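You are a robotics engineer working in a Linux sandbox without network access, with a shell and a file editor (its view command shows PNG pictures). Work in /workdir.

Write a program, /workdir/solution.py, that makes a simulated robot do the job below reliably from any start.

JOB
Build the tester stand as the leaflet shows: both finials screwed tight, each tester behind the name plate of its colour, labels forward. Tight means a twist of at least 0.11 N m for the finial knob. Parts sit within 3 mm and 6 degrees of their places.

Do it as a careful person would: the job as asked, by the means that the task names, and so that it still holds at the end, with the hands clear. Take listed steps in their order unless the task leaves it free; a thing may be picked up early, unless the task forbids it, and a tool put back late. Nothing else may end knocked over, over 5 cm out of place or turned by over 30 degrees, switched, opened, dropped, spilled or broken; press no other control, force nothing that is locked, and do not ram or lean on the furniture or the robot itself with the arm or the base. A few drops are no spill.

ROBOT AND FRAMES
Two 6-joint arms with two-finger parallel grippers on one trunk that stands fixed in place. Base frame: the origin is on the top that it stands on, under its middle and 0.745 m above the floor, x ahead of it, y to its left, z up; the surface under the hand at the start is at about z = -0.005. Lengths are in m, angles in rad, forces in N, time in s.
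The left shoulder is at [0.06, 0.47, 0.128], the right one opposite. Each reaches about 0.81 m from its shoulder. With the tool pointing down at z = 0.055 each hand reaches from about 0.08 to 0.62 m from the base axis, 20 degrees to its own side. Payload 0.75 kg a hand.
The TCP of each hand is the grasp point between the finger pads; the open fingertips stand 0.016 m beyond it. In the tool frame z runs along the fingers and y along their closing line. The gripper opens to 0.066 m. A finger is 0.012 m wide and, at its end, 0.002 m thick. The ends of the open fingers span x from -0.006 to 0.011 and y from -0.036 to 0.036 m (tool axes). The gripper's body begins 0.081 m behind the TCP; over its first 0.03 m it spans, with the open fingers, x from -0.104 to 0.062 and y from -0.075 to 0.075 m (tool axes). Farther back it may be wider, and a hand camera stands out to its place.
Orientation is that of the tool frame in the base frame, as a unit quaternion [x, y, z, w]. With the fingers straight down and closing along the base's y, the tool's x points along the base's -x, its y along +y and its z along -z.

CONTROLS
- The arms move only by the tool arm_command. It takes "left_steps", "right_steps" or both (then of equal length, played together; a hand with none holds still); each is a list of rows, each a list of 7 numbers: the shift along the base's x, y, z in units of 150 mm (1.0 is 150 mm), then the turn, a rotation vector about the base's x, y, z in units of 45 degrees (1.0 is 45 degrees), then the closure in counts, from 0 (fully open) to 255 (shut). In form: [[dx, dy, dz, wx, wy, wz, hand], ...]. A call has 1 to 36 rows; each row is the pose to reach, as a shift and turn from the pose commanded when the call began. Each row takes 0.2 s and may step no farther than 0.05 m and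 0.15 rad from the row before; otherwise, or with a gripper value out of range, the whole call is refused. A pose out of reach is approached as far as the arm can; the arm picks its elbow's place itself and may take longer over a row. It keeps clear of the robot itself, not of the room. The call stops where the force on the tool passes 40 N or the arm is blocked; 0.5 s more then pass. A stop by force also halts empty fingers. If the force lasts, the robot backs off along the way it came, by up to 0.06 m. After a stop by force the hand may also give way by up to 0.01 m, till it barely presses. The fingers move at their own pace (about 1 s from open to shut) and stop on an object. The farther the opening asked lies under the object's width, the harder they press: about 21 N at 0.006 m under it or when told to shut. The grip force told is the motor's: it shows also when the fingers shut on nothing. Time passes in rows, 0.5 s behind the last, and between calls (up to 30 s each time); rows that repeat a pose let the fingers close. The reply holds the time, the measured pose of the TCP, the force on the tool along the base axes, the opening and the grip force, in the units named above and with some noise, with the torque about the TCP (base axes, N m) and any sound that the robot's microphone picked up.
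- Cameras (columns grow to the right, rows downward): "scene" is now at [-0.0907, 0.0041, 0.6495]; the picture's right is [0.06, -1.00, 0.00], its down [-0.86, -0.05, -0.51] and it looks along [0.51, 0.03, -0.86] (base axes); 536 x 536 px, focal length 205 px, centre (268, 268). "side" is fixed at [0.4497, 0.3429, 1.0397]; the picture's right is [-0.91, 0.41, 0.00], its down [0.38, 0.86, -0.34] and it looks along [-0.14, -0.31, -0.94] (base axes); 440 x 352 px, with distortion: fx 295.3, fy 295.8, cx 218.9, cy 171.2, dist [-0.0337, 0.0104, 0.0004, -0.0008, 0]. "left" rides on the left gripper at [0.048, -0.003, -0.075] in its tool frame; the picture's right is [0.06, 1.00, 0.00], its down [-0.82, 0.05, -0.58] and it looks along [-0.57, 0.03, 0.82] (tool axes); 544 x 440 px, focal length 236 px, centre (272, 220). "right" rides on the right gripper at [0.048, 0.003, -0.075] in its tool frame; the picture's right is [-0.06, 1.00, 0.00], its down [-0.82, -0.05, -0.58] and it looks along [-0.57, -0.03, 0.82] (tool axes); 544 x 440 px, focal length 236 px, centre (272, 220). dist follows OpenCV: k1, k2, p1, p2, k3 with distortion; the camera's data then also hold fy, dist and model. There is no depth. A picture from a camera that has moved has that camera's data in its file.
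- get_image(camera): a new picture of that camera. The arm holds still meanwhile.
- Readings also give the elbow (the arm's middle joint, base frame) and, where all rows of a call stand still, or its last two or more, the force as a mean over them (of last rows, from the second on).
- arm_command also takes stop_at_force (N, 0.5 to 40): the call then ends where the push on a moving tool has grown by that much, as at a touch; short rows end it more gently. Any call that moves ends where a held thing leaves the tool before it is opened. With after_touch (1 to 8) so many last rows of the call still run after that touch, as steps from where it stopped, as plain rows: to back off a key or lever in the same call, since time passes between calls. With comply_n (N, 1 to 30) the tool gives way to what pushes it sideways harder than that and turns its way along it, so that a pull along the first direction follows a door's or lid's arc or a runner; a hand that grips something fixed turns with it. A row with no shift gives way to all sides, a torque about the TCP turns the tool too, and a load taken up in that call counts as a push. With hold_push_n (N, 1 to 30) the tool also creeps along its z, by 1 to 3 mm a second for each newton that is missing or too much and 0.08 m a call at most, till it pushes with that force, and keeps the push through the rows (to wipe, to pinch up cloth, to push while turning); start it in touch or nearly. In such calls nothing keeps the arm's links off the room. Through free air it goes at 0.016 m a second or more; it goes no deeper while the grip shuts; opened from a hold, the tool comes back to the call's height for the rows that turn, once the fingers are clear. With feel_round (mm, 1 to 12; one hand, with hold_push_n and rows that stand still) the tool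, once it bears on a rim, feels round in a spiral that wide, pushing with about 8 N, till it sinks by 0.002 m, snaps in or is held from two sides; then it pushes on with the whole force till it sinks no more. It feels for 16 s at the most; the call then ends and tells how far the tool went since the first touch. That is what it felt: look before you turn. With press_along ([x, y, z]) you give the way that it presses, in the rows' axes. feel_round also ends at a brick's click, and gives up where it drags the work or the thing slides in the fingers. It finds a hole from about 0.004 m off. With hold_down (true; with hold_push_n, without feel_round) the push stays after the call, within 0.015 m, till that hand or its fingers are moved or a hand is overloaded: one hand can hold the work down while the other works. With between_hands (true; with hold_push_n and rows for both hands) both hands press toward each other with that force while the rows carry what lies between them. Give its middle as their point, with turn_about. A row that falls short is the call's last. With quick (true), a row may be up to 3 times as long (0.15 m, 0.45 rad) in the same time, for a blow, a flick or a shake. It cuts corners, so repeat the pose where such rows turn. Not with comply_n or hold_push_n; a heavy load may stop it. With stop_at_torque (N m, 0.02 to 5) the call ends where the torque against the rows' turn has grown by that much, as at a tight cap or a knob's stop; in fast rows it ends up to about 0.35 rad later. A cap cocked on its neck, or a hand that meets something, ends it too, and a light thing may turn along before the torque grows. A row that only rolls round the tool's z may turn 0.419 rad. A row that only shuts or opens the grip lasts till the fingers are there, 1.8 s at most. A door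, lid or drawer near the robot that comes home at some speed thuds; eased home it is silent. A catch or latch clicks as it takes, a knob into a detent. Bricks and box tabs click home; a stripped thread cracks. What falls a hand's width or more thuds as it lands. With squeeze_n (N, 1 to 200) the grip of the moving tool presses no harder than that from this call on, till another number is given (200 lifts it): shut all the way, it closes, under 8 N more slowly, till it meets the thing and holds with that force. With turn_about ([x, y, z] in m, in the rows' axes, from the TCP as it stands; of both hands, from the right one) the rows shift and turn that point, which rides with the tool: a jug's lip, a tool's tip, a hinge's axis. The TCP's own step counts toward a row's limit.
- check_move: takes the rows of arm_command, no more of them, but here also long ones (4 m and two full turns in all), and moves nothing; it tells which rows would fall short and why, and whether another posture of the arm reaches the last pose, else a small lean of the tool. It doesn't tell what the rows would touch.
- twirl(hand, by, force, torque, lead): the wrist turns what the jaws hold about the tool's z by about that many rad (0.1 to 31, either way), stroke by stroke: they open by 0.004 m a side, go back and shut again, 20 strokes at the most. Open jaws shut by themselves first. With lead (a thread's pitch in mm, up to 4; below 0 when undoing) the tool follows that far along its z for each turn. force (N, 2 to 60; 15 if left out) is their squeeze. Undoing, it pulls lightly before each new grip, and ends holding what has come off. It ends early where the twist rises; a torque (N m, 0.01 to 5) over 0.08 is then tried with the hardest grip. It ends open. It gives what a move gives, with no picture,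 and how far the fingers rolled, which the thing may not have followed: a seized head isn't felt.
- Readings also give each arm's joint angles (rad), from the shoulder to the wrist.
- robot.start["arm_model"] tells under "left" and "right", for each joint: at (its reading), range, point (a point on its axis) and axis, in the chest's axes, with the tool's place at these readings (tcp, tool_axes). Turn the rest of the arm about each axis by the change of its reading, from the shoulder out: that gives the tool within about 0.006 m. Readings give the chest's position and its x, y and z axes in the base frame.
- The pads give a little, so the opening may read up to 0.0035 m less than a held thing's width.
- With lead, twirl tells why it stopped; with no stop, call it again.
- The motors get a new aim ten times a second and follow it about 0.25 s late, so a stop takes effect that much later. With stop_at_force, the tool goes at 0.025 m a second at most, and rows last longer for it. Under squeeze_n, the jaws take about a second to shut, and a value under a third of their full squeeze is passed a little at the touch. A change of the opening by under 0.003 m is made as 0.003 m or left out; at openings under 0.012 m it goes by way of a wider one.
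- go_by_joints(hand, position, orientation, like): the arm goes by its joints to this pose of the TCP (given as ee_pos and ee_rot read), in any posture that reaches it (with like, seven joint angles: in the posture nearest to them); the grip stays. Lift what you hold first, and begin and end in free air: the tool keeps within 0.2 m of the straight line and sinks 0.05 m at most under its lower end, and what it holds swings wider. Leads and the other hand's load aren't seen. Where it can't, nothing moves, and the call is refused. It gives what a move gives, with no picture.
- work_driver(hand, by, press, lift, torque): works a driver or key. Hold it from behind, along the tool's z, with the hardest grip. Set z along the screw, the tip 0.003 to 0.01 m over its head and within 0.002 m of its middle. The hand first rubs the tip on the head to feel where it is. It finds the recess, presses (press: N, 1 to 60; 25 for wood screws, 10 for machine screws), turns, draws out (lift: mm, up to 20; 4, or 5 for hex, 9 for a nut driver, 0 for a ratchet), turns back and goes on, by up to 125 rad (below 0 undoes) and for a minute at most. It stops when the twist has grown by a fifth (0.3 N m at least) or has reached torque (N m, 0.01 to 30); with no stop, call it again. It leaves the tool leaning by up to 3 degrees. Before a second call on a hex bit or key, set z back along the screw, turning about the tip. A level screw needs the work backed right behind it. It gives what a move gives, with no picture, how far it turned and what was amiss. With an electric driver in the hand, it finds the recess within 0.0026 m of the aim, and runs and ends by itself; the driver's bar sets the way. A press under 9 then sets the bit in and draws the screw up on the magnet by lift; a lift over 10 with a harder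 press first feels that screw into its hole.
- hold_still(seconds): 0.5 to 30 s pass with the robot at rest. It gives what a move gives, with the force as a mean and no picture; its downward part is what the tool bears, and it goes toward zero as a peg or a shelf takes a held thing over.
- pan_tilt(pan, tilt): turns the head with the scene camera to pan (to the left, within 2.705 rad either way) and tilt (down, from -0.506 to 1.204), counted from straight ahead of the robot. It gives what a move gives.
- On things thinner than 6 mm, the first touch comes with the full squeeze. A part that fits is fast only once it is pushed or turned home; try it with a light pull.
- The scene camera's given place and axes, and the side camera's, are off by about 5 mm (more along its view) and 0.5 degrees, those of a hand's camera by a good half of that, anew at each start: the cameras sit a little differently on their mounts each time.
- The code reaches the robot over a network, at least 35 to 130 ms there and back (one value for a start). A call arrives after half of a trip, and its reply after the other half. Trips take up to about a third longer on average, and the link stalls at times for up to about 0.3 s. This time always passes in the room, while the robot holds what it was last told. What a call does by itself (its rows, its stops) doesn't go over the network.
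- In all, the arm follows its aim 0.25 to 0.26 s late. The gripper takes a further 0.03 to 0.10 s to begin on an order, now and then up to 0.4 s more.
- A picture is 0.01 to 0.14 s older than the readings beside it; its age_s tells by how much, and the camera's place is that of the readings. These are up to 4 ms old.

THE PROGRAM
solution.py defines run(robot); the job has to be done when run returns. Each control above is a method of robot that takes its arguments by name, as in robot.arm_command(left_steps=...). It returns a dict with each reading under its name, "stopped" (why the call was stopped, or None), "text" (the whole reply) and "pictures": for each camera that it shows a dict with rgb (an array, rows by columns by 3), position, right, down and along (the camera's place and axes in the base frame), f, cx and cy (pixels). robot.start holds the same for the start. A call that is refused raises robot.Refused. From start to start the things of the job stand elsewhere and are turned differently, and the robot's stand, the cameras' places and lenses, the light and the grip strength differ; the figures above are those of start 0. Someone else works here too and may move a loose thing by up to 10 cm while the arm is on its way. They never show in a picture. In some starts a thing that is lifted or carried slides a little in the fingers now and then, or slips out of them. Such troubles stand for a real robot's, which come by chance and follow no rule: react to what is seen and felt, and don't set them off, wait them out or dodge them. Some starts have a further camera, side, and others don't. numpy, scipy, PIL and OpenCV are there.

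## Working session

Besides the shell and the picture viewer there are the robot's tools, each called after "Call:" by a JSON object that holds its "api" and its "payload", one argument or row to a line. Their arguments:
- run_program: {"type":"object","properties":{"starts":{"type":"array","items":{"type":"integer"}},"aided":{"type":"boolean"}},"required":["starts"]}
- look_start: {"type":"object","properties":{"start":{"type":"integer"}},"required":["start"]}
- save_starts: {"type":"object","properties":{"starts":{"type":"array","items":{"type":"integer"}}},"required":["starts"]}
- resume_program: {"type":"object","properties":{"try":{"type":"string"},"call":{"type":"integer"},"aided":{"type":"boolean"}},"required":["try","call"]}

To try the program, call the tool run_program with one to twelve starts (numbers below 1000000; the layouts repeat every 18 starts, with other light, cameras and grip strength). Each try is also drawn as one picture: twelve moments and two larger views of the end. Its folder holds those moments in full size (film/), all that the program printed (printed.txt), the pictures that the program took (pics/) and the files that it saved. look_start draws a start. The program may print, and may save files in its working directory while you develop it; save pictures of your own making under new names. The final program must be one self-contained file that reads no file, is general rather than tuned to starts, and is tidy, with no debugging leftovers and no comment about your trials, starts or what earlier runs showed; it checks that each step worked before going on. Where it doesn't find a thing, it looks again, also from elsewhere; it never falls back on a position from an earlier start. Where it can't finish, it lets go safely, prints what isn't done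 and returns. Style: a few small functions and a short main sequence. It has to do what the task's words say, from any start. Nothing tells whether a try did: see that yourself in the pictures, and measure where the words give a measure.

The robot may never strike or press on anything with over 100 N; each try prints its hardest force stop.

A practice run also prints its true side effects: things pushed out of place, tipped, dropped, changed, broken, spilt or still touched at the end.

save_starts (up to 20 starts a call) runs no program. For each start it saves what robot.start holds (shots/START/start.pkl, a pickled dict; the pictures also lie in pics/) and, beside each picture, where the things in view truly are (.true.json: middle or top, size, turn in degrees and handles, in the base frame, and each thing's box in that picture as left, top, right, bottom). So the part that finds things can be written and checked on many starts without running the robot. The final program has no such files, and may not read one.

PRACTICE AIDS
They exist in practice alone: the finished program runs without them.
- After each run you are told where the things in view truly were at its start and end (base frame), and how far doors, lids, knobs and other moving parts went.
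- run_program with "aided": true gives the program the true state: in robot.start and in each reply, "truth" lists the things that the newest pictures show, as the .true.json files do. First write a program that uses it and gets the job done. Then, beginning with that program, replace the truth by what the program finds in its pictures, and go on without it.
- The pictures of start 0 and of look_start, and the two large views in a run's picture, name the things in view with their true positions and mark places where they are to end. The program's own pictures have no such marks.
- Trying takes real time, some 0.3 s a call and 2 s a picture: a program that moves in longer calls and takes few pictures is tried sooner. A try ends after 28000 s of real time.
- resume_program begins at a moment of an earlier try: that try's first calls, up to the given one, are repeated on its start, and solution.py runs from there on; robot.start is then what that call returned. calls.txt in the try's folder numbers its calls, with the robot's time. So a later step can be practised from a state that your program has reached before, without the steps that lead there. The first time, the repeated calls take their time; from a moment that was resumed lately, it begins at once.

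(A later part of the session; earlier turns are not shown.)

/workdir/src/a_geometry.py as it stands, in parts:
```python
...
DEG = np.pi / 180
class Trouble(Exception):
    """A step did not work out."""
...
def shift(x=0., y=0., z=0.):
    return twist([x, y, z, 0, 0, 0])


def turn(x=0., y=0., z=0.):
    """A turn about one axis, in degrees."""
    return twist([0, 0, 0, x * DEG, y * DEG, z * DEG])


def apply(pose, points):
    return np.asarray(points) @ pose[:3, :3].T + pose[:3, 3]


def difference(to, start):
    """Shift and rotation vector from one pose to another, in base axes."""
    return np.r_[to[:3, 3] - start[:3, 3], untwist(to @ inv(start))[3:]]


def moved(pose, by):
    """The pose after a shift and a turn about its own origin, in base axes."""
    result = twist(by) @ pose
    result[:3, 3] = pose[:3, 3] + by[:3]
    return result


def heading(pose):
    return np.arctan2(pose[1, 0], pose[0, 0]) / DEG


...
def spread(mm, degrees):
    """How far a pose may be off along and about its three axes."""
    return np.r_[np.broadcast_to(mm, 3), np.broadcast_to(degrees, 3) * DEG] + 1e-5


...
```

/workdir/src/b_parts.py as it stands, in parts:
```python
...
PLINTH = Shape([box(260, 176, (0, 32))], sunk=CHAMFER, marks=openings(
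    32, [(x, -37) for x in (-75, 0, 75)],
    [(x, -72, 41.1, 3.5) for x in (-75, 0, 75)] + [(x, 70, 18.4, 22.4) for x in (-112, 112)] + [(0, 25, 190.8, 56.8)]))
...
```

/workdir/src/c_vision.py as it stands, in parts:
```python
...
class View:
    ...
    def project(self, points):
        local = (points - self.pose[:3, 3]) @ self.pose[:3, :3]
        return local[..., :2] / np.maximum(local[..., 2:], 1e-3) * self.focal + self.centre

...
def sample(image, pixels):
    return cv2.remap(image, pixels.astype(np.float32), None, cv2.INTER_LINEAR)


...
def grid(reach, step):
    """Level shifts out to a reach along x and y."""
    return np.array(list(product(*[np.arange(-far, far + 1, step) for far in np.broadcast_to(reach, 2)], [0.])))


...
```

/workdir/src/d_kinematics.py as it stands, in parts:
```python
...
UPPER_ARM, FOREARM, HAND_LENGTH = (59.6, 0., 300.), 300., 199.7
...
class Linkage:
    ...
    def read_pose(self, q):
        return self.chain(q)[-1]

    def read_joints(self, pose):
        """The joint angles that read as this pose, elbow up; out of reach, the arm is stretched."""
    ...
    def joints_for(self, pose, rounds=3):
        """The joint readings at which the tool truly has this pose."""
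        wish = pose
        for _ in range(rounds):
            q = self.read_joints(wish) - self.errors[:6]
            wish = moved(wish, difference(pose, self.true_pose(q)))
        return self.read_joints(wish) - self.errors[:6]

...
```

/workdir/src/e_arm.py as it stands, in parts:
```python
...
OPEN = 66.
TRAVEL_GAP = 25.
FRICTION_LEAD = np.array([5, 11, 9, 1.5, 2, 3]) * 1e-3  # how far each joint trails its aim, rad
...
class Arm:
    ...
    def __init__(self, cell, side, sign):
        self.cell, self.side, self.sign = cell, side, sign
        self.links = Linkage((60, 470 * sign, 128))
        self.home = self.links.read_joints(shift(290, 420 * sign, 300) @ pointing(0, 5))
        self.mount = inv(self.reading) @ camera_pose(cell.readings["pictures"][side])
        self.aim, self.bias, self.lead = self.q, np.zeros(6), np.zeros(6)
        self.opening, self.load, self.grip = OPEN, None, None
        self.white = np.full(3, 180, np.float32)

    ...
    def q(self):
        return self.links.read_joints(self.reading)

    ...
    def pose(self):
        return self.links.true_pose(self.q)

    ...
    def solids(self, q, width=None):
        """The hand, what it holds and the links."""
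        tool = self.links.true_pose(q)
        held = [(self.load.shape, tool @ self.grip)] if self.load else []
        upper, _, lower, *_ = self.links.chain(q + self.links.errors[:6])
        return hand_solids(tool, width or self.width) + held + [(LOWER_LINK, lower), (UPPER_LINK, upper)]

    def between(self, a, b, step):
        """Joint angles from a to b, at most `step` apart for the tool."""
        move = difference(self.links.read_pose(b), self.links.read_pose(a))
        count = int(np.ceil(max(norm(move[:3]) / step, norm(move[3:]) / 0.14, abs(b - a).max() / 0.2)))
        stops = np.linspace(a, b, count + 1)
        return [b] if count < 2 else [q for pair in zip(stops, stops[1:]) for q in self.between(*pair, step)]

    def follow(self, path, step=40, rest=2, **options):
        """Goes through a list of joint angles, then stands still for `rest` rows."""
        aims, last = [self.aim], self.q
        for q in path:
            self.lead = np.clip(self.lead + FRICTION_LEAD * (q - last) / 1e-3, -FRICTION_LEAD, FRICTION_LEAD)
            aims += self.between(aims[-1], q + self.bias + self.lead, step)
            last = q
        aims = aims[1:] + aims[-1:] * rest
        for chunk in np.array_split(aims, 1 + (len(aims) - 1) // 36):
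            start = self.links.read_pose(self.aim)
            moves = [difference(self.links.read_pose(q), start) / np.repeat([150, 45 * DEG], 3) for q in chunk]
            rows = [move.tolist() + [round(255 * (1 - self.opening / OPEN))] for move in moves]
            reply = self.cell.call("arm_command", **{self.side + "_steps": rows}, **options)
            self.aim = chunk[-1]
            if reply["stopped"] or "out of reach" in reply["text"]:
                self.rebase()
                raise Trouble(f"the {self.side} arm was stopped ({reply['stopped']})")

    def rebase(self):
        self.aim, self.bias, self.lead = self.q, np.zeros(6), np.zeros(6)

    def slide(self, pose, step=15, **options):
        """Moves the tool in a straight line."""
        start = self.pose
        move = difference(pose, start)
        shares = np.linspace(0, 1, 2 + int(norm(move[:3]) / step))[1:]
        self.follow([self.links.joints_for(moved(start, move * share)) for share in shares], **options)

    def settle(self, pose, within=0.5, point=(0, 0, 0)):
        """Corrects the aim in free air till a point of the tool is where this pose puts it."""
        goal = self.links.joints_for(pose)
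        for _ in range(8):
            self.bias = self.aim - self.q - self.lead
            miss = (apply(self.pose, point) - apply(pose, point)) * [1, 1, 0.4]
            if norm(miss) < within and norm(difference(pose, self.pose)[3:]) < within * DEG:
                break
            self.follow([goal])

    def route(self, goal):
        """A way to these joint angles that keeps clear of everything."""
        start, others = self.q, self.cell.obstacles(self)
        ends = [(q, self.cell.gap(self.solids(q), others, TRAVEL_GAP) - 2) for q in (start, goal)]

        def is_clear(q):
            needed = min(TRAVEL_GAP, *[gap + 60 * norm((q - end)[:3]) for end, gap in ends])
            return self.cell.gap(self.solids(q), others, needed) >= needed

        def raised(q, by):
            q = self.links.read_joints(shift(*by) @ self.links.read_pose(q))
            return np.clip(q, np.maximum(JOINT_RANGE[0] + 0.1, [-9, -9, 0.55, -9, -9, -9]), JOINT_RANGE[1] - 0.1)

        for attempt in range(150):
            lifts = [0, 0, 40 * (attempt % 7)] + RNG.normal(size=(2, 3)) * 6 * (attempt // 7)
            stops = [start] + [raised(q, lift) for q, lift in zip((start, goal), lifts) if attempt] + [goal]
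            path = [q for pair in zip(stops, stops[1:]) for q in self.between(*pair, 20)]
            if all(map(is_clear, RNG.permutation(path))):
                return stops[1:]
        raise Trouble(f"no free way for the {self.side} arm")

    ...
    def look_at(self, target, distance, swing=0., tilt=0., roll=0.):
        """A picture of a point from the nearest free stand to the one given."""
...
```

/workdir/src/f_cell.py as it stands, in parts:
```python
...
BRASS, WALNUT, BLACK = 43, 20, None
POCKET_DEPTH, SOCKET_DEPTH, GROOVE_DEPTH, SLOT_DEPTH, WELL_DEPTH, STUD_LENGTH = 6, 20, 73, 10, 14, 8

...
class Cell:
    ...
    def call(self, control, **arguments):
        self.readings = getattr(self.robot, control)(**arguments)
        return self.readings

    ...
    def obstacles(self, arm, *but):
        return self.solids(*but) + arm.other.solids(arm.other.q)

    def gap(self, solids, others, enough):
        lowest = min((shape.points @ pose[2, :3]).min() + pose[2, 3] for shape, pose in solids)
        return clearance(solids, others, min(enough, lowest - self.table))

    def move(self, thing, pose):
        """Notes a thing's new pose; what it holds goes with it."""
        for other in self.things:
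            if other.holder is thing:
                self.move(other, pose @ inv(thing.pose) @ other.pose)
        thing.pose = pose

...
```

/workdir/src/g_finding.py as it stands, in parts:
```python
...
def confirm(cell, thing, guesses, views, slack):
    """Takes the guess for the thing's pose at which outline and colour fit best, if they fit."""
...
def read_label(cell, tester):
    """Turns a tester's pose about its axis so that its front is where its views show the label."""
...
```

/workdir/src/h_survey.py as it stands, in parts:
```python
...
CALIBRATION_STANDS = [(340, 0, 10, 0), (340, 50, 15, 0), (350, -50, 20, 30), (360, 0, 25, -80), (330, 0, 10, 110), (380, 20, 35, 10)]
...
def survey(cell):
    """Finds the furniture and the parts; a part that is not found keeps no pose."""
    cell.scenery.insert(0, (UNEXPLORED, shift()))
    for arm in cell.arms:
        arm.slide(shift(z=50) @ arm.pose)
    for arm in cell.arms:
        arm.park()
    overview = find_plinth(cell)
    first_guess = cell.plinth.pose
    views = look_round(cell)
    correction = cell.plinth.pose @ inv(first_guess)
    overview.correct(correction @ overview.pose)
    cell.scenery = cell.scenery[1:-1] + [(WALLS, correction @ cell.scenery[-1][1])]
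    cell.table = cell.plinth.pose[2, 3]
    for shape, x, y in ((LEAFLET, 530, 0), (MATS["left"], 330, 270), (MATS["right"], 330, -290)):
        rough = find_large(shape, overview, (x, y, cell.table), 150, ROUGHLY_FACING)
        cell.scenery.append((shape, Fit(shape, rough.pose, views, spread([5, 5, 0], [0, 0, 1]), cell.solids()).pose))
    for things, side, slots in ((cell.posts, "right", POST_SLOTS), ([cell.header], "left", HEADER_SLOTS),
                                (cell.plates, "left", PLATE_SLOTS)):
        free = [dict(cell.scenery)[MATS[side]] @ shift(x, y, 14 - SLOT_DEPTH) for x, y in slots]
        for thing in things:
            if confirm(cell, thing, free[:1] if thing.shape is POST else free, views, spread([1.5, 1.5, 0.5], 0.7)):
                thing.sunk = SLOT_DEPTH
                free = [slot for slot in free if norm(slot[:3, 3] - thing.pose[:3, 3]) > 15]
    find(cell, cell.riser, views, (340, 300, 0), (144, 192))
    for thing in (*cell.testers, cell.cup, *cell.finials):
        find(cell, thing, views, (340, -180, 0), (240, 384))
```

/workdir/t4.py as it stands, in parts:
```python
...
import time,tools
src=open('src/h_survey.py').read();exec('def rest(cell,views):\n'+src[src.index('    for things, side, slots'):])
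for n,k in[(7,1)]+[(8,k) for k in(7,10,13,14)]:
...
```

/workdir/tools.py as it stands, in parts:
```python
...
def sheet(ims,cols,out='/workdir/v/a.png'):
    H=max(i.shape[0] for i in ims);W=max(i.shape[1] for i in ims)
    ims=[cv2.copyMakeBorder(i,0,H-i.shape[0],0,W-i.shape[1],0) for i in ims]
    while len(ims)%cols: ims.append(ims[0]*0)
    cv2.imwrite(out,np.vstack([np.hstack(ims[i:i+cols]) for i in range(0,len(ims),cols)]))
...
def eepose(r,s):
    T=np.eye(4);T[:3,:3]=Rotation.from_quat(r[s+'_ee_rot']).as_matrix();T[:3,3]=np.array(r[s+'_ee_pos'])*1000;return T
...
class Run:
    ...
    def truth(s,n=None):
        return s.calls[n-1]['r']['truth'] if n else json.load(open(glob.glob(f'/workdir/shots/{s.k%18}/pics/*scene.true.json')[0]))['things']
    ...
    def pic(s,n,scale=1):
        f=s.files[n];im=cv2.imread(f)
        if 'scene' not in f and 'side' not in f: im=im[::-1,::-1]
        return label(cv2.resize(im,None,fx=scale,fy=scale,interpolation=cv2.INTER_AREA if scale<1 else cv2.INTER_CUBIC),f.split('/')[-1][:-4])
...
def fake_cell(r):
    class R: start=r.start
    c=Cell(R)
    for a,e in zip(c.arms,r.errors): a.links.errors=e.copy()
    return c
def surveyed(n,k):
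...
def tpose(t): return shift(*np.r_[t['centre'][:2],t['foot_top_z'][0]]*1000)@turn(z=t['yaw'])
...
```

Call:
{"api": "run_program", "payload": {
  "starts": [2],
  "aided": true
}}

```text
start 2: the program ran to its end; ended at 104 s after 91 calls; force stops 0; side effects: none; picture: runs/011_start2/film.png
truly, at the start (base frame, m): display plinth middle [0.342, -0.011, 0.015], turned -99.0 degrees; riser middle [0.392, 0.286, 0.031], turned -89.0 degrees; display post middle [0.413, -0.22, 0.101], turned -96.0 degrees; display post middle [0.397, -0.369, 0.101], turned -96.0 degrees; header card middle [0.464, 0.287, 0.039], turned -89.0 degrees; name plate middle [0.318, 0.212, 0.017], turned -89.0 degrees; tester middle [0.272, -0.332, 0.057], turned -80.0 degrees; name plate middle [0.252, 0.243, 0.017], turned -89.0 degrees; tester middle [0.338, -0.212, 0.057], turned -71.0 degrees; name plate middle [0.315, 0.356, 0.017], turned -89.0 degrees; tester middle [0.323, -0.361, 0.057], turned -86.0 degrees; name plate middle [0.251, 0.323, 0.017], turned -89.0 degrees; tester middle [0.33, -0.286, 0.057], turned -126.0 degrees; name plate middle [0.317, 0.284, 0.017], turned -89.0 degrees; tester middle [0.27, -0.24, 0.057], turned -111.0 degrees; blotter cup middle [0.15, -0.335, 0.046], turned 163.0 degrees
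truly, at the end (base frame, m): display plinth middle [0.342, -0.011, 0.015], turned -99.0 degrees; riser middle [0.392, 0.286, 0.031], turned -89.0 degrees; display post middle [0.413, -0.22, 0.101], turned -96.0 degrees; display post middle [0.397, -0.369, 0.101], turned -96.0 degrees; header card middle [0.464, 0.287, 0.039], turned -89.0 degrees; name plate middle [0.318, 0.212, 0.017], turned -89.0 degrees; tester middle [0.272, -0.332, 0.057], turned -80.0 degrees; name plate middle [0.252, 0.243, 0.017], turned -89.0 degrees; tester middle [0.338, -0.212, 0.057], turned -71.0 degrees; name plate middle [0.315, 0.356, 0.017], turned -89.0 degrees; tester middle [0.323, -0.361, 0.057], turned -86.0 degrees; name plate middle [0.251, 0.323, 0.017], turned -89.0 degrees; tester middle [0.33, -0.286, 0.057], turned -126.0 degrees; name plate middle [0.317, 0.284, 0.017], turned -89.0 degrees; tester middle [0.27, -0.24, 0.057], turned -111.0 degrees; blotter cup middle [0.15, -0.335, 0.046], turned 163.0 degrees
```

```bash
cd /workdir && cat runs/011_start2/log.txt | tr -s ' ' | cut -d']' -f2-
```

```text
 zero [ 0. 0. 0. -0. -0. -0.] [0. 0. 0. 0. 0. 0.]
 zero [ 0. 0. 0. -0. -0. -0.] [0. 0. 0. 0. 0. 0.]
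 zero [ 0. 0. 0. -0. -0. -0.] [0. 0. 0. 0. 0. 0.]
 zero [ 0. 0. 0. -0. -0. -0.] [0. 0. 0. 0. 0. 0.]
 tiny [ 0. 0. 0. -0. -0. -0.] [0. 0. 0. 0. 0. 0.]
 tiny [ 0. 0. 0. -0. -0. -0.] [0. 0. 0. 0. 0. 0.]
 tiny [ 0. 0. 0. -0. -0. -0.] [0. 0. 0. 0. 0. 0.]
 tiny [ 0. 0. 0. -0. -0. -0.] [0. 0. 0. 0. 0. 0.]
 tiny [ 0. 0. 0. -0. -0. -0.] [0. 0. 0. 0. 0. 0.]
 tiny [ 0. 0. 0. -0. -0. -0.] [0. 0. 0. 0. 0. 0.]
 tiny [ 0. 0. 0. -0. -0. -0.] [0. 0. 0. 0. 0. 0.]
 tiny [ 0. 0. 0. -0. -0. -0.] [0. 0. 0. 0. 0. 0.]
 tiny [ 0. 0. 0. -0. -0. -0.] [0. 0. 0. 0. 0. 0.]
 tiny [ 0. 0. 0. -0. -0. -0.] [0. 0. 0. 0. 0. 0.]
 tinyrot [ 0. 0. 0. -0. -0. -0.] [0. 0. 0. 0. 0. 0.]
 tinyrot [ 0. 0. 0. -0. -0. -0.] [0. 0. 0. 0. 0. 0.]
 tinyrot [ 0. 0. 0. -0. -0. -0.] [0. 0. 0. 0. 0. 0.]
 tinyrot [ 0. 0. 0. -0. -0. -0.] [0. 0. 0. 0. 0. 0.]
 tinyrot [ 0. 0. 0. -0. -0. -0.] [0. 0. 0. 0. 0. 0.]
 tinyrot [ 0. 0. 0. -0. -0. -0.] [0. 0. 0. 0. 0. 0.]
 tinyrot [-0.1 -0.1 -0.3 -2.5 -0.4 5.7] [ 0.9 -0.1 1.1 -1.4 -0. -5.2]
 tinyrot [-0.1 -0.1 -0.3 -2.5 -0.4 5.7] [ 0.9 -0.1 1.1 -1.4 -0. -5.2]
 tinyrot [-0.1 -0.1 -0.3 -2.5 -0.4 5.7] [ 0.9 -0.1 1.1 -1.4 -0. -5.2]
 tinyrot [ 0. 0. -0.2 -0.2 -2.1 5.8] [ 0.3 -1.3 2.1 -0.5 -2.5 -5.6]
 loop z10 [ 0. -0.1 0.4 -0.2 -2.1 5.8] [ 0. -1.1 -0.2 -0.4 -0.5 -6. ]
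 loop z10 [-0.3 0. 0.1 -0.7 -0.3 8.2] [ 0.2 -0.8 0.4 0.7 0.2 -8. ]
 loop z10 [-0.3 0.1 1.2 2. -3.9 8.3] [ 0.6 -2.7 -1.2 0.5 -0.7 -7.7]
 loop z10 [-0.2 0.1 0.5 -0.3 -2.3 8.2] [ 1. -1.3 -0.4 -0.4 -0.3 -7.3]
 loop z10 [ 0. 0.2 0.5 2. -3.9 8.3] [ 0.2 -2.3 0.8 0.5 -3.2 -8. ]
 loop z10 [-0.1 0.1 0.5 -0.3 -2.3 8.2] [ 0.8 -1. -0.6 -0.4 -0.4 -7.6]
 loop z10 [ 0.2 0.3 1.4 2.3 -5.9 8.3] [ 0.7 -2.1 -2.2 -0.5 -2.1 -7.7]
 loop z10 [-0.3 0.4 0. -0.3 -2.3 8.2] [ 2.2 -1.3 1.3 -0.6 -2. -6.1]
 loop z10 [-0.4 0.2 0.1 -2.7 -0.5 7.7] [ 2.4 0. -0.4 -1.5 1.4 -5.7]
 loop z10 [-0.2 0.2 1. 2. -3.9 8.3] [ 0.7 -2.4 -0.8 0.5 -1.4 -7.6]
 z10 [-2.3 -1.3 7.8 -2.5 -0.4 5.7] [ 2.7 -1.6 -25.4 -1.8 28. -5. ]
 z10 [-0.2 0.1 -0.2 -2.3 -2.6 8. ] [ 2.4 -1.2 1.9 -2.4 -1.7 -6.1]
 z10 [-2. -1.3 8.2 -2.5 -0.4 5.7] [ 1.9 -0.6 -27.7 -1.7 29.2 -5.8]
 z10 [ 0.1 0.7 0.5 2. -3.9 8.3] [ 1.5 -1.1 -0.3 0.3 -3.3 -6.7]
 z10 [-2.1 -1. 7.7 -3. 1.5 7.7] [ 2.2 0.5 -27.2 -0.6 29.3 -7.3]
 z10 [-0.6 0.1 -0.4 -2.6 -0.7 8. ] [ 2.7 -1.2 2.3 -1.5 -0.3 -5.8]
 z10 [-2.2 -1.3 7.8 -2.5 -0.4 5.7] [ 2.4 -1.4 -25.7 -1.7 28. -5.3]
 z10 [ 0.1 0.2 0.9 2. -3.9 8.3] [-0.1 -1.8 -1. 0.6 -1.9 -8.3]
 z10 [-2. -1.2 7.8 -2.5 -0.4 5.7] [ 2.2 -0.7 -26.2 -1.7 27.9 -5.4]
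 z10 [-0.3 0.1 0.2 -0.3 -2.3 8.2] [ 1.3 -1.7 1. -0.5 -1.3 -7.1]
 z10 [-1.9 -1.2 8.2 -2.5 -0.4 5.7] [ 2. -0.1 -28.1 -1.7 29.2 -5.7]
 z10 [ 0. 0.3 0.3 -0.3 -2.3 8.2] [ 1.1 -0.5 -0.4 -0.4 -1.1 -7.2]
 z10 [-2. -0.9 8. -2.5 -0.4 5.7] [ 3.2 0.1 -27.6 -1.9 28.5 -4.6]
 z10 [-0.3 0.6 0.9 2. -3.9 8.3] [ 2.2 -2. -0.9 0.2 -1.8 -6.1]
 z10 [-2.1 -1.2 7.3 -3. 1.5 7.7] [ 1.6 -0.2 -25.2 -0.5 28. -7.8]
 z10 [-0.4 0.2 -0.9 -0.3 -2.3 8.2] [ 1.8 -2.6 5.5 -0.6 -4.9 -6.3]
 z-1 [-0.4 0.2 -0.9 -0.3 -2.3 8.2] [ 1.8 -2.6 5.5 -0.6 -4.9 -6.3]
 z-1 [-0.1 0.1 -1.2 -0.3 -2.3 8.2] [ 0.8 -2.3 6.3 -0.4 -6. -7.3]
 z-1 [ 0.2 0.2 -1.7 2. -3.9 8.3] [ -0.3 -3.4 9.3 0.7 -10.6 -8.1]
 z-1 [ 0.4 0.8 -2.2 2. -3.9 8.3] [ 1.1 -2.1 9.8 0.4 -12.4 -6.6]
 z-1 [ 0.6 0.8 -3.6 -0.2 -4.3 10.1] [ 1.8 -2. 14.5 -1.3 -16.2 -7.8]
 z-1 [ 0.5 0.8 -5. -0.2 -4.3 10.1] [ 2.1 -3.2 20.3 -1.3 -20.8 -7.4]
 z-1 [ 0.7 1. -5.4 -0.2 -4.3 10.1] [ 2.2 -2.6 21.1 -1.3 -22.2 -7.2]
 z-1 [ 0.3 0.4 -7.9 -0.8 -0.4 10.2] [ -0.2 -4.1 30.5 1. -26.6 -8.9]
 z-1 [ 0.7 0.9 -8.6 -0.5 -2.3 10.1] [ 1.1 -3.7 32.8 -0.2 -31. -7.6]
 z-1 [ 0.8 0.9 -9.9 -0.5 -2.3 10.1] [ 0.9 -4.3 37.7 -0.1 -35.3 -7.6]
 z-1 [ -0.2 0.3 -10.9 -0.5 -2.3 10.1] [ 1.5 -8.7 44.8 -0.3 -38. -6.8]
 z-1 [ 0.1 0.5 -11.7 -0.5 -2.3 10.1] [ 1.4 -8. 46.9 -0.2 -40.8 -6.8]
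 z-1 [ -0.1 0.5 -12.4 -0.5 -2.3 10.1] [ 1.9 -8.9 50.1 -0.3 -43.1 -6.2]
 z-1 [ 0. 0.2 -13.5 -0.5 -2.3 10.1] [ 0.7 -9.9 54.7 -0.1 -46.7 -7.2]
 z-1 [ 0. 0.4 -14.2 -0.5 -2.3 10.1] [ 1.3 -10. 57.1 -0.2 -49. -6.4]
 z-1 [ -0.4 0. -16.1 -0.5 -2.3 10.1] [ 1.1 -12.9 66. -0.2 -55. -6.4]
 y+.5 [ -0.4 0. -16.1 -0.5 -2.3 10.1] [ 1.1 -12.9 66. -0.2 -55. -6.4]
 y+.5 [ -0.4 0. -16.1 -0.5 -2.3 10.1] [ 1.1 -12.9 66. -0.2 -55. -6.4]
 y+.5 [ -0.4 0. -16.1 -0.5 -2.3 10.1] [ 1.1 -12.9 66. -0.2 -55. -6.4]
 y+.5 [ -0.7 0.5 -16.1 -0.7 -2.4 12.1] [ 3.2 -12.6 65.8 -0.4 -55. -6.2]
 y+.5 [ -1. 1.2 -16. -0.7 -2.4 12.1] [ 6.2 -11.9 64.8 -0.9 -54.6 -3.3]
 y+.5 [ -1.4 1.7 -16. -0.7 -2.4 12.1] [ 8.7 -11.9 64.8 -1.3 -54.4 -0.8]
 y+.5 [ -1.4 1.7 -16. -0.3 -4.3 12. ] [ 9.5 -13. 66. -2.4 -56.2 -0.1]
 y+.5 [ -1.4 1.7 -16. -0.3 -4.3 12. ] [ 9.5 -13. 66. -2.4 -56.2 -0.1]
 y+.5 [ -1.9 2. -16. -0.3 -4.3 12. ] [ 11.7 -13.7 66.5 -2.8 -56. 2.1]
 y+.5 [ -1.9 2. -16. -0.3 -4.3 12. ] [ 11.7 -13.7 66.5 -2.8 -56. 2.1]
 y+.5 [ -2.3 2.5 -16. -0.3 -4.3 12. ] [ 14.2 -13.6 66.5 -3.2 -55.9 4.6]
 y+.5 [ -2.5 3.1 -16.2 -0.3 -4.3 12. ] [ 16.6 -13. 66.7 -3.6 -56.5 7. ]
 z-1 stop [ -2. 4.1 -16.2 0. -6.3 12. ] [ 19.2 -10.9 65.1 -5.1 -58.7 9.5]
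 z-1 stop [ -1.6 4.5 -16.1 2.3 -7.9 12.1] [ 18.8 -10.8 65. -4.2 -61.4 9.2]
 z-1 stop [ -1.7 5.2 -16.9 2.3 -7.9 12.1] [ 21.2 -10. 67. -4.7 -64. 11.8]
 z-1 stop [ -1.8 5.7 -17.2 2.7 -9.9 12.1] [ 23.7 -10.5 68.7 -6.1 -66.8 14.3]
 z-1 stop [ -1.6 6.1 -18.5 2.7 -9.9 12.1] [ 24.4 -9.9 72.6 -6.2 -71.3 15.3]
 z-1 stop [ -1.3 6.1 -19.6 4.8 -11.7 14.6] [ 22.9 -11.7 78.1 -5. -78. 11.9]
 z-1 stop [ -1.2 6.3 -20.5 4.8 -11.7 14.6] [ 23.3 -11.5 81. -5.1 -81.1 12.4]
 z-1 stop [ -1.3 6.3 -21.8 2.5 -9.9 14.1] [ 24.1 -10.5 84.2 -6. -82.3 13.7]
 z-1 stop [ -1.2 6. -22.8 2.3 -7.9 12.1] [ 22.3 -10.2 87.1 -4.9 -83.8 14.1]
 z-1 stop [ -1.5 5.9 -24. 2.2 -8.1 14.5] [ 22.7 -11.9 92.6 -4.8 -87.8 12.3]
 z-1 stop [ -1.4 6. -25.5 -0.2 -6.3 14. ] [ 23.3 -10.2 96. -5.6 -89.9 13.5]
 z-1 stop [ -1.4 6. -26. -0.2 -6.3 14. ] [ 23.3 -10.5 97.8 -5.6 -91.5 13.5]
 END cpu 0 wall 64 sim 104 pics 0
```

```bash
cd /workdir
cat >> tools.py <<'E'
def restored(r,things=None,scenery=None,n=None):
    c=fake_cell(r);c.readings=dict([k for k in r.calls[:n] if 'left_ee_pos' in k['r']][-1]['r'])
    c.scenery=[(eval(a),p) for a,p in scenery or r.scenery]
    for t,(nm,sh,p,*x) in zip(c.things,things or r.things):
        t.pose=p
        if x: t.sunk=x[0]
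    c.table=c.plinth.pose[2,3]
    for a in c.arms: a.rebase()
    return c
E
cat > t5.py <<'E'
from tools import *
import time
r=Run(10,1);c=restored(r);c.table=0;a=c.arms[0]
print([(n,p[:3,3].round()) for n,p in r.scenery],a.q,a.home)
def tr(q):
    print('goal',q,a.links.read_pose(q)[:3,3]);o=c.obstacles(a)
    for p in [a.q]+a.between(a.q,q,40): print(p,a.links.read_pose(p)[:3,3].round(),[round(c.gap(a.solids(p),[s],25)) for s in o[:5]])
    sys.exit()
a.travel=tr
a.look_at(apply(c.plinth.pose,PLINTH.middle*2),*CALIBRATION_STANDS[0])
E
OMP_NUM_THREADS=1 python3 t5.py; cat > t6.py <<'E'
from tools import *
r=Run(10,0)
ns=[v['n'] for v in r.views][-9:];print(ns)
sheet([r.pic(n,.8) for n in ns[1:7]],3)
E
python3 t6.py
```

```text
[('UNEXPLORED', array([0., 0., 0.])), ('POLE', array([0., 0., 0.])), ('ARM_BASE', array([ 60., 470.,   0.])), ('ARM_BASE', array([  60., -470.,    0.])), ('WALLS', array([317., -92.,  -8.]))] [-0.23 -0.44  1.76  0.02  1.74 -0.22] [-0.23 -0.44  1.76  0.02  1.73 -0.23]
goal [-1.17  0.22  1.2   0.11  1.41  0.11] [266.2   34.57 265.94]
[-0.23 -0.44  1.76  0.02  1.74 -0.22] [289. 422. 302.] [25, 25, 25, 25, 21]
[-0.32 -0.37  1.7   0.03  1.71 -0.19] [307. 394. 303.] [25, 25, 25, 25, 18]
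[-0.42 -0.31  1.64  0.04  1.67 -0.15] [323. 362. 304.] [25, 25, 25, 25, 19]
[-0.51 -0.24  1.59  0.05  1.64 -0.12] [334. 327. 303.] [25, 25, 25, 25, 21]
[-0.61 -0.18  1.53  0.06  1.61 -0.09] [341. 289. 302.] [25, 25, 25, 25, 25]
[-0.65 -0.14  1.5   0.06  1.59 -0.07] [343. 269. 300.] [25, 25, 25, 25, 25]
[-0.7  -0.11  1.48  0.07  1.58 -0.06] [343. 248. 299.] [25, 25, 25, 25, 25]
[-0.75 -0.08  1.45  0.07  1.56 -0.04] [342. 227. 297.] [25, 25, 25, 25, 25]
[-0.8  -0.04  1.42  0.07  1.54 -0.02] [340. 206. 295.] [25, 25, 25, 25, 25]
[-0.84 -0.01  1.39  0.08  1.53 -0.01] [336. 184. 292.] [25, 25, 25, 25, 25]
[-0.89  0.02  1.36  0.08  1.51  0.01] [331. 162. 289.] [25, 25, 25, 25, 25]
[-0.94  0.05  1.34  0.09  1.49  0.02] [324. 141. 286.] [25, 25, 25, 25, 25]
[-0.98  0.09  1.31  0.09  1.48  0.04] [315. 119. 283.] [25, 25, 25, 25, 25]
[-1.03  0.12  1.28  0.1   1.46  0.06] [305.  97. 279.] [25, 25, 25, 25, 25]
[-1.08  0.15  1.25  0.1   1.44  0.07] [294.  76. 275.] [25, 25, 25, 25, 25]
[-1.13  0.19  1.22  0.1   1.43  0.09] [281.  55. 271.] [25, 25, 25, 25, 25]
[-1.17  0.22  1.2   0.11  1.41  0.11] [266.  35. 266.] [25, 25, 25, 25, 25]
[90, 110, 120, 123, 133, 149, 152, 159, 175]
```

View /workdir/v/a.png

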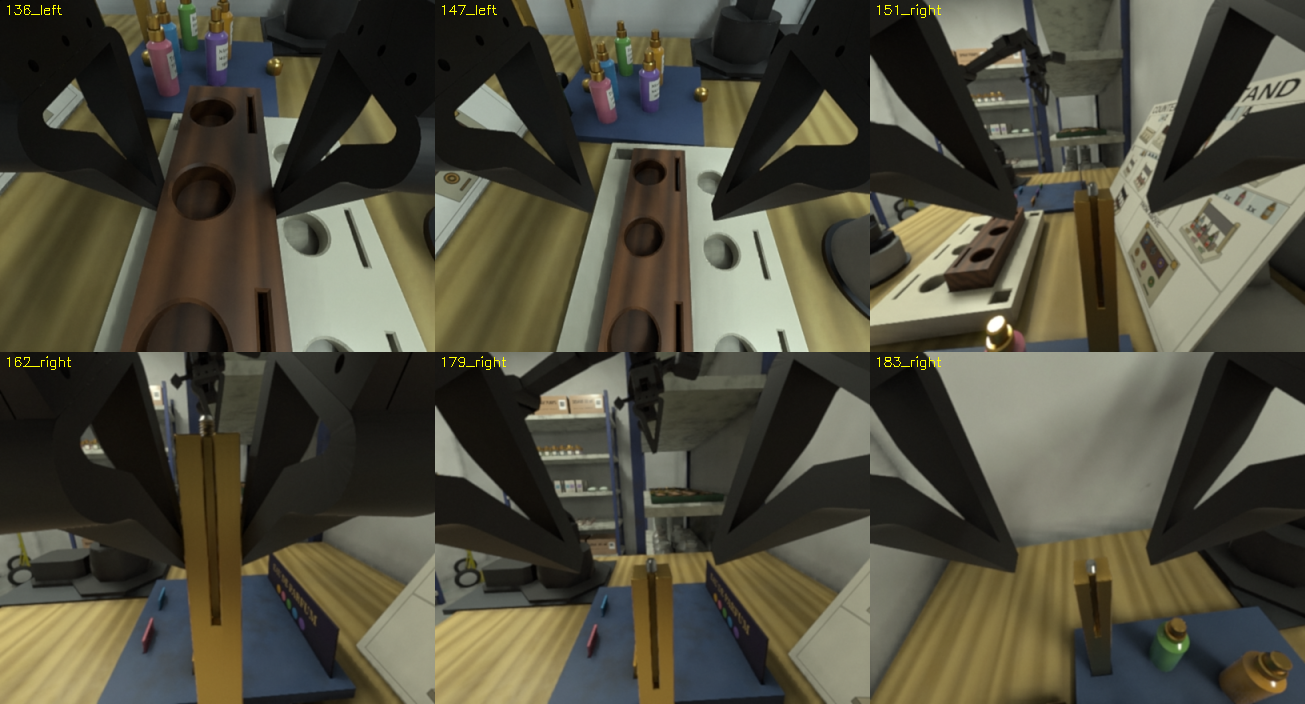

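```bash
cd /workdir && cat > t5.py <<'E'
from tools import *
r=Run(10,0)
for i,s in enumerate(('left','right')):
  L=r.links[i]
  for n in range(1,len(r.calls)):
    c=r.calls[n-1]
    if c['name']!='arm_command' or s+'_steps' not in c['args'] or c['who'][-2]!='travel': continue
    P=eepose(c['r'],s);q=L.read_joints(P);aim=r.calls[n]['aims'][i][0];_,bias,lead=c['aims'][i]
    print(n,s[0],'miss',(difference(P,L.read_pose(aim-bias-lead))*[1,1,1,1e3,1e3,1e3]).round(0),'offset',(difference(P,L.read_pose(aim-lead))*[1,1,1,1e3,1e3,1e3]).round(0),((aim-lead-q)*1e3).round())
E
OMP_NUM_THREADS=1 python3 t5.py | tr -s ' ' | sed 's/\.\([] ]\)/\1/g'
```

```text
3 l miss [ -2 2 8 -18 -3 -1] offset [ -2 2 8 -18 -3 -1] [-21 4 24 19 -22 -17]
7 l miss [-5 -1 -4 13 14 -7] offset [-2 1 4 2 27 -4] [-11 -3 19 28 -27 -13]
9 l miss [ -1 -3 -0 -13 -32 -6] offset [-2 -0 3 -1 -4 -6] [ 6 -1 11 -5 -8 -3]
11 l miss [ 1 4 3 21 45 8] offset [-0 3 5 23 40 -2] [-10 -27 53 16 -71 10]
13 l miss [ -2 1 -1 -32 -41 -19] offset [ -1 1 4 6 -13 -1] [ 12 2 11 -18 -17 12]
15 l miss [ 3 -0 -2 31 46 2] offset [ 0 0 2 43 34 2] [ -4 -42 71 8 -83 6]
17 l miss [ -3 3 -4 -48 -0 -65] offset [ -3 2 3 -7 -9 -15] [ 16 10 -2 -10 -5 -0]
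19 l miss [ 2 2 7 -22 9 21] offset [ -1 2 8 -18 -2 4] [-11 15 16 11 -17 -5]
21 l miss [ 0 -0 -5 13 51 5] offset [-1 1 3 -4 45 10] [-24 -17 23 27 -42 -10]
23 l miss [ -1 -3 4 -19 -38 -21] offset [ -1 1 4 -12 7 -8] [ -8 6 7 15 -8 -15]
25 l miss [-2 0 7 -6 -3 6] offset [ -4 -0 10 -20 -4 -5] [-11 10 26 21 -28 -12]
52 l miss [ -5 5 -12 57 -27 -4] offset [ -2 3 1 39 -13 -3] [ 13 -6 17 -33 -39 25]
72 l miss [ -2 -4 4 -49 66 -9] offset [ -3 6 -10 32 37 4] [ -8 -17 -9 25 -16 -8]
89 l miss [ 6 2 15 9 -12 -1] offset [-3 2 7 -7 37 6] [-14 -1 25 18 -58 -15]
108 l miss [ -6 -4 -15 -10 7 2] offset [-7 3 -3 16 38 -9] [ -2 -3 -6 30 -19 -17]
121 l miss [ 4 3 12 -2 -35 10] offset [ -2 2 9 -19 -3 -2] [-24 3 30 21 -24 -21]
4 r miss [ 1 -1 4 12 -3 -3] offset [ 1 -1 4 12 -3 -3] [ 16 -1 14 -12 -7 10]
26 r miss [ -4 0 -8 -21 14 4] offset [ 0 0 -4 -12 22 -2] [ 10 -13 5 -18 -12 7]
28 r miss [ 1 -1 -1 -17 10 -5] offset [ 2 -2 -4 -20 34 -4] [ 13 -25 19 -15 -32 2]
30 r miss [ -4 2 2 18 -34 20] offset [ -1 2 -4 -19 -17 4] [-11 -15 7 18 -11 0]
32 r miss [-1 -3 3 -5 34 -8] offset [ -1 -2 -1 -31 29 3] [ 6 -19 25 -10 -48 6]
34 r miss [ 1 3 -3 29 -11 8] offset [ 1 0 -5 -8 12 9] [ 6 -7 -7 -12 3 14]
35 r miss [ -0 5 -3 11 -34 4] offset [ -0 1 -5 -29 -16 2] [-10 -20 13 23 -19 -1]
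37 r miss [ -2 -1 5 33 28 -11] offset [-0 -1 1 -1 26 -0] [ 15 -7 10 -23 -21 9]
39 r miss [ 0 2 -1 -0 -9 9] offset [-0 1 -0 -8 23 1] [ 7 -11 11 -14 -15 10]
41 r miss [ 2 1 -6 -8 1 -0] offset [ 2 2 -7 -7 22 3] [ 4 -20 0 -8 -1 7]
43 r miss [ -2 -1 7 10 -14 -3] offset [-0 -1 0 13 8 0] [ 11 -3 5 -15 -7 10]
45 r miss [-2 -1 2 -6 17 -5] offset [-2 -1 2 6 29 -6] [ 13 -10 17 -16 -30 10]
47 r miss [ 0 0 -0 -21 -33 16] offset [ -2 -1 2 -21 -3 9] [-15 1 3 19 -14 -2]
49 r miss [ 2 0 -3 -12 3 -2] offset [ -0 -1 -0 -23 -14 7] [-10 -8 1 18 -14 2]
51 r miss [ 1 1 5 37 -17 -10] offset [ 0 -0 3 14 -1 -3] [ 13 -1 12 -15 -7 6]
122 r miss [ -5 -1 -7 -16 40 15] offset [-1 -2 -2 0 37 7] [ 12 -16 10 -9 -36 -0]
131 r miss [-3 2 -0 11 -1 4] offset [ -1 -2 -14 -30 23 14] [ 6 -18 -5 -18 -19 17]
150 r miss [ 2 2 7 17 -37 -8] offset [ 1 1 -6 -10 11 5] [ 1 -8 -7 -3 1 5]
151 r miss [ 3 1 10 -18 -57 4] offset [ -1 -0 -0 -23 3 4] [-11 -5 1 18 -12 -4]
157 r miss [ -1 2 -4 -16 7 15] offset [ -3 1 -7 -43 3 14] [-15 -25 6 19 -21 5]
```

```bash
cd /workdir && cat > t5.py <<'E'
from tools import *
r=Run(10,0)
for i,s in enumerate(('left','right')):
  if not i: continue
  L=r.links[i]
  for n in range(1,len(r.calls)):
    c=r.calls[n-1]
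    if c['name']!='arm_command' or s+'_steps' not in c['args'] or c['who'][-2]!='travel': continue
    P=eepose(c['r'],s);q=L.read_joints(P);aim=r.calls[n]['aims'][i][0];a0,bias,lead=c['aims'][i]
    ja=np.delete(c['r'][s+'_joint angles'],2)
    print(n,'q',q.round(2),'dq',(aim-a0).round(2),'off',((aim-q)*1e3).round(),'read',((ja-q)*1e3).round(),c['r'][s+'_joint angles'][2])
E
OMP_NUM_THREADS=1 python3 t5.py | tr -s ' ' | sed 's/\.\([] ]\)/\1/g'
```

```text
4 q [ 0.21 -0.43 1.74 -0.01 1.74 0.22] dq [-0.64 -0.52 0.65 -0.02 -0.24 -0.63] off [ 11 -12 23 -14 -9 7] read [ 1 1 0 -1 3 -1] 0.0
26 q [ 1.2 0.05 1.46 0.01 1.48 -0 ] dq [ 0.99 0.49 -0.31 0.01 -0.26 -0.22] off [ 15 -2 -4 -16 -14 4] read [-0 1 -0 -2 -0 2] 0.0
28 q [ 0.89 0.19 1.28 0.2 1.64 -1.16] dq [-0.32 0.11 -0.15 0.19 0.13 -1.16] off [ 8 -36 28 -17 -34 -1] read [-1 0 -0 -0 1 -0] 0.0
30 q [ 1.56 0.2 1.14 -0.25 1.66 1.68] dq [ 0.65 0.02 -0.15 -0.4 0.05 2.85] off [ -6 -26 16 20 -13 3] read [ 0 1 -0 1 1 -2] 0.0
32 q [ 0.99 -0.17 1.69 0.08 1.25 -1.6 ] dq [-0.56 -0.37 0.57 0.29 -0.45 -3.28] off [ 1 -30 34 -8 -50 3] read [ 1 0 1 1 -2 0] 0.0
34 q [ 1.2 0.1 1.35 -0.01 1.43 0.41] dq [ 0.22 0.3 -0.4 -0.09 0.23 2.02] off [ 11 4 -16 -13 5 17] read [ 2 1 -0 -2 -0 -0] 0.0
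35 q [ 1.39 0.34 1.01 -0.11 1.63 2.11] dq [ 0.17 0.23 -0.31 -0.07 0.19 1.68] off [ -5 -9 4 21 -17 2] read [-1 -1 1 2 -1 -2] 0.0
37 q [ 0.89 -0.25 1.75 0.23 1.38 -0.7 ] dq [-0.48 -0.6 0.75 0.3 -0.26 -2.8 ] off [ 10 -18 19 -21 -23 6] read [ 0 2 -2 -1 1 2] 0.0
39 q [ 1.15 0.03 1.47 -0.17 2.01 -0.24] dq [ 0.26 0.29 -0.3 -0.39 0.64 0.47] off [ 12 -0 2 -15 -13 13] read [ 0 -1 -0 1 0 1] 0.0
41 q [ 0.67 0.04 1.43 -0.06 1.72 0.47] dq [-0.49 0 -0.05 0.11 -0.29 0.7 ] off [-1 -9 -9 -6 -3 10] read [-1 1 -2 1 1 -1] 0.0
43 q [ 0.21 -0.16 1.61 -0.05 1.63 0.04] dq [-0.45 -0.2 0.2 0.01 -0.09 -0.43] off [ 6 -14 14 -13 -9 7] read [ 0 1 -0 -0 3 0] 0.0
45 q [ 0.41 -0.2 1.69 -0.14 1.75 -1.09] dq [ 0.21 -0.05 0.1 -0.09 0.1 -1.13] off [ 18 -21 26 -18 -28 7] read [ 1 0 1 -2 1 -1] 0.0
47 q [ 0.63 -0.3 1.76 -0.2 1.76 2.12] dq [ 0.2 -0.08 0.05 -0.02 0.03 3.2 ] off [-10 -10 12 17 -12 1] read [ 0 0 -1 1 3 -1] 0.0
49 q [ 1.41 -0.07 1.65 -0.4 1.78 2.07] dq [ 0.78 0.24 -0.13 -0.21 0.02 -0.04] off [ -5 3 -8 17 -12 -1] read [ 1 0 -2 1 -0 -1] 0.0
51 q [ 0.21 -0.44 1.75 0.01 1.73 0.22] dq [-1.19 -0.39 0.12 0.38 -0.05 -1.85] off [ 8 -12 21 -14 -9 3] read [ 0 -0 0 -1 1 -2] 0.0
122 q [ 0.35 0.02 1.78 0.64 1.24 -1.36] dq [ 0.15 0.47 0.03 0.64 -0.51 -1.59] off [ 17 -5 19 -7 -38 -3] read [ 0 -0 0 -1 -1 1] 0.0
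131 q [ 1.14 0.54 1 0.29 1.01 -0.5 ] dq [ 0.75 0.5 -0.79 -0.4 -0.12 0.88] off [ 11 -7 -14 -20 -21 20] read [-1 -1 2 -0 -1 -0] 0.0
150 q [ 0.82 0.15 1.18 -0.07 1.6 0.97] dq [-0.3 -0.3 0.07 -0.37 0.64 1.51] off [ -4 -19 2 -1 -1 8] read [ 1 0 -0 -1 -1 0] 0.0
151 q [ 0.52 0.06 1.54 -0.32 1.69 2.21] dq [-0.32 -0.08 0.37 -0.24 0.07 1.23] off [-16 -16 10 19 -14 -1] read [-1 1 -1 1 1 0] 0.0
157 q [ 1.1 0.4 1.11 -0.19 1.92 2.67] dq [ 0.63 0.32 -0.5 0.09 0.3 0.53] off [-10 -36 15 20 -23 8] read [ 1 0 -1 1 -1 0] 0.0
```

```bash
cd /workdir && python3 - <<'E'
import re
def sub(f,old,new):
    s=open(f).read();assert s.count(old)==1,(f,old,s.count(old));open(f,'w').write(s.replace(old,new))
def span(f,a,b,new):
    s=open(f).read();i=s.index(a);j=s.index(b,i) if b else len(s);open(f,'w').write(s[:i]+new+s[j:])
f='src/e_arm.py'
sub(f,"        self.aim, self.bias, self.lead = self.q, np.zeros(6), np.zeros(6)\n        self.opening,","        self.aim, self.lead = self.q, np.zeros(6)\n        self.opening,")
span(f,"    def follow(","    def slide(",'''    def follow(self, path, step=40, rest=2):
        """Goes through a list of joint angles, then stands still for `rest` rows."""
        aims, last = [self.aim], self.q
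        for q in path:
            self.lead = np.clip(self.lead + FRICTION_LEAD * (q - last) / 3e-3, -FRICTION_LEAD, FRICTION_LEAD)
            aims += self.between(aims[-1], q + self.lead, step)
            last = q
        aims = aims[1:] + aims[-1:] * rest
        for chunk in np.array_split(aims, 1 + (len(aims) - 1) // 36):
            start = self.links.read_pose(self.aim)
            moves = [difference(self.links.read_pose(q), start) / np.repeat([150, 45 * DEG], 3) for q in chunk]
            rows = [move.tolist() + [round(255 * (1 - self.opening / OPEN))] for move in moves]
            reply = self.cell.call("arm_command", **{self.side + "_steps": rows})
            self.aim = chunk[-1]
            if reply["stopped"] or "out of reach" in reply["text"]:
                self.aim, self.lead = self.q, np.zeros(6)
            if reply["stopped"]:
                raise Trouble(f"the {self.side} arm was stopped ({reply['stopped']})")

    def trim(self):
        """Notes that the arm is in free air, so that its aim is where it stands."""
        self.aim = self.q + self.lead

''')
sub(f,"def slide(self, pose, step=15, **options):","def slide(self, pose, step=15, rest=2):")
sub(f,"for share in shares], **options)","for share in shares], rest=rest)")
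span(f,"    def settle(","    def route(",'''    def settle(self, pose, within=0.5, point=(0, 0, 0)):
        """Corrects the aim in free air till a point of the tool is where this pose puts it.

        The large joints stick, so the last bit is done by leaning the tool about the wrist.
        """
        pivot, wrist = pose @ shift(*point), [0, 0, -HAND_LENGTH]
        for _ in range(7):
            self.trim()
            miss = difference(pivot, self.pose @ shift(*point))
            if (abs(miss) < spread([within, within, 3 * within], [0.5 + within, 0.5 + within, within])).all():
                break
            x, y, _ = apply(self.pose, wrist) - apply(pose, wrist)
            lean = np.array([0, 0, 0, -y, x, 0]) / (apply(pose, wrist)[2] - pivot[2, 3])
            leaning = moved(pivot, lean) @ inv(shift(*point))
            rise = (apply(self.pose, wrist) - apply(leaning, wrist))[2]
            wish = pose if norm(lean) > 0.8 * DEG else shift(z=rise * (abs(rise) < 2.5 * within)) @ leaning
            self.follow([self.links.joints_for(wish)], step=3)

''')
sub(f,'''        def is_clear(q):
            needed = min(TRAVEL_GAP, *[''','''        def is_clear(q):
            needed = min(TRAVEL_GAP - attempt // 14, *[''')
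sub(f,"        self.bias = self.aim - self.q - self.lead\n\n    def park","        self.trim()\n\n    def park")
sub('src/h_survey.py',"arm.slide(shift(z=50) @ arm.pose)","arm.follow([arm.q - [0, 0.11, 0, 0, 0, 0]], step=20)")
f='src/f_cell.py'
sub(f,"= 6, 20, 73, 10, 14, 8","= 7, 26, 73, 10, 14, 8")
E
cat > ed.py <<'E'
def sub(f,old,new):
    f='/workdir/src/'+[n for n in __import__('os').listdir('/workdir/src') if n.startswith(f+'_')][0] if len(f)==1 else f
    s=open(f).read();assert s.count(old)==1,(f,old,s.count(old));open(f,'w').write(s.replace(old,new))
def span(f,a,b,new):
    f='/workdir/src/'+[n for n in __import__('os').listdir('/workdir/src') if n.startswith(f+'_')][0] if len(f)==1 else f
    s=open(f).read();i=s.index(a);j=s.index(b,i) if b else len(s);open(f,'w').write(s[:i]+new+s[j:])
E
cat t4.py
```

```text
from tools import *
import time,tools
src=open('src/h_survey.py').read();exec('def rest(cell,views):\n'+src[src.index('    for things, side, slots'):])
for n,k in[(7,1)]+[(8,k) for k in(7,10,13,14)]:
    r,c,o,V=furnished(n,k);T=r.truth();G=c.plinth.pose@inv(tpose(T[0]));t0=time.time()
    for a in c.arms: a.white=np.percentile(np.vstack([sample(v.rgb,v.project(apply(c.plinth.pose,[grid((120,80),10)+[0,0,32]])))[0] for v in V if v.arm is a][:5]),60,axis=0).astype('f4')
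    rest(c,V);C=apply(G,np.array([t['centre'] for t in T])*1000)
    print(k,round(time.time()-t0),[(t.name[:8],None if t.pose is None else float(norm(C-apply(t.pose,t.shape.middle),axis=1).min().round(1))) for t in c.things if t.shape is not FINIAL],[t.pose[:3,3] for t in c.finials])
    if k in(1,13):
        ims=[]
        for t in c.testers:
            tr=T[norm(C-apply(t.pose,t.shape.middle),axis=1).argmin()];a,z=np.meshgrid(np.arange(-180,180,2)*DEG,np.arange(62,10,-.5))
            for v in (t.views*2)[:6]:
                p=shift(*t.pose[:3,3])@turn(z=tr['yaw']);P=apply(p,np.dstack([15*np.sin(a),-15*np.cos(a),z]));nn=apply(p,np.dstack([np.sin(a),-np.cos(a),0*z]))-p[:3,3]
                ims.append((sample(v.rgb,v.project(P))[:,:,::-1]*((nn*unit(v.pose[:3,3]-P)).sum(2,keepdims=True)>0)).astype('u1'))
        sheet(ims,6,'v/a.png')
```

```bash
cd /workdir && cat > t5.py <<'E'
from tools import *
for n,k in[(7,1)]+[(8,k) for k in(7,10,13,14)]+[(10,0)]:
    r,c,o,V=surveyed(n,k);T=r.truth();G=c.plinth.pose@inv(tpose(T[0]))
    for a in c.arms: a.white=np.percentile(np.vstack([sample(v.rgb,v.project(apply(c.plinth.pose,[grid((120,80),10)+[0,0,32]])))[0] for v in V if v.arm is a][:5]),60,axis=0).astype('f4')
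    TT=[G@tpose(t) for t in T if t['name']=='tester'];out=[]
    for p,t in zip(c.posts,[t for t in T if t['name']=='display post']): p.pose=G@tpose(t)
    for t in c.testers: confirm(c,t,TT,V,spread(2,[2,2,0]))
    for t in c.testers:
        h=heading(t.pose);t.pose=t.pose@turn(z=77);read_label(c,t);out.append((round(h),round((heading(t.pose)-h+180)%360-180,1)))
    print(k,np.array(out).tolist())
E
OMP_NUM_THREADS=1 python3 t5.py
```

```text
1 [[-125.0, -3.5], [-38.0, 19.2], [174.0, 2.1], [92.0, 1.3], [-85.0, -2.7]]
7 [[-78.0, -5.3], [-98.0, -9.1], [-48.0, 1.4], [-58.0, 8.6], [156.0, -9.7]]
10 [[-117.0, -0.5], [-102.0, 8.6], [-52.0, 0.3], [-62.0, 1.5], [-77.0, -1.6]]
13 [[169.0, -33.9], [92.0, -0.5], [-56.0, 0.2], [-66.0, -0.4], [-81.0, -17.0]]
14 [[55.0, 12.5], [-103.0, -5.3], [-53.0, 9.2], [-63.0, 15.3], [-78.0, -3.3]]
0 [[-8.0, 33.3], [-108.0, 3.2], [-58.0, 21.0], [-68.0, 2.9], [-83.0, -19.3]]
```

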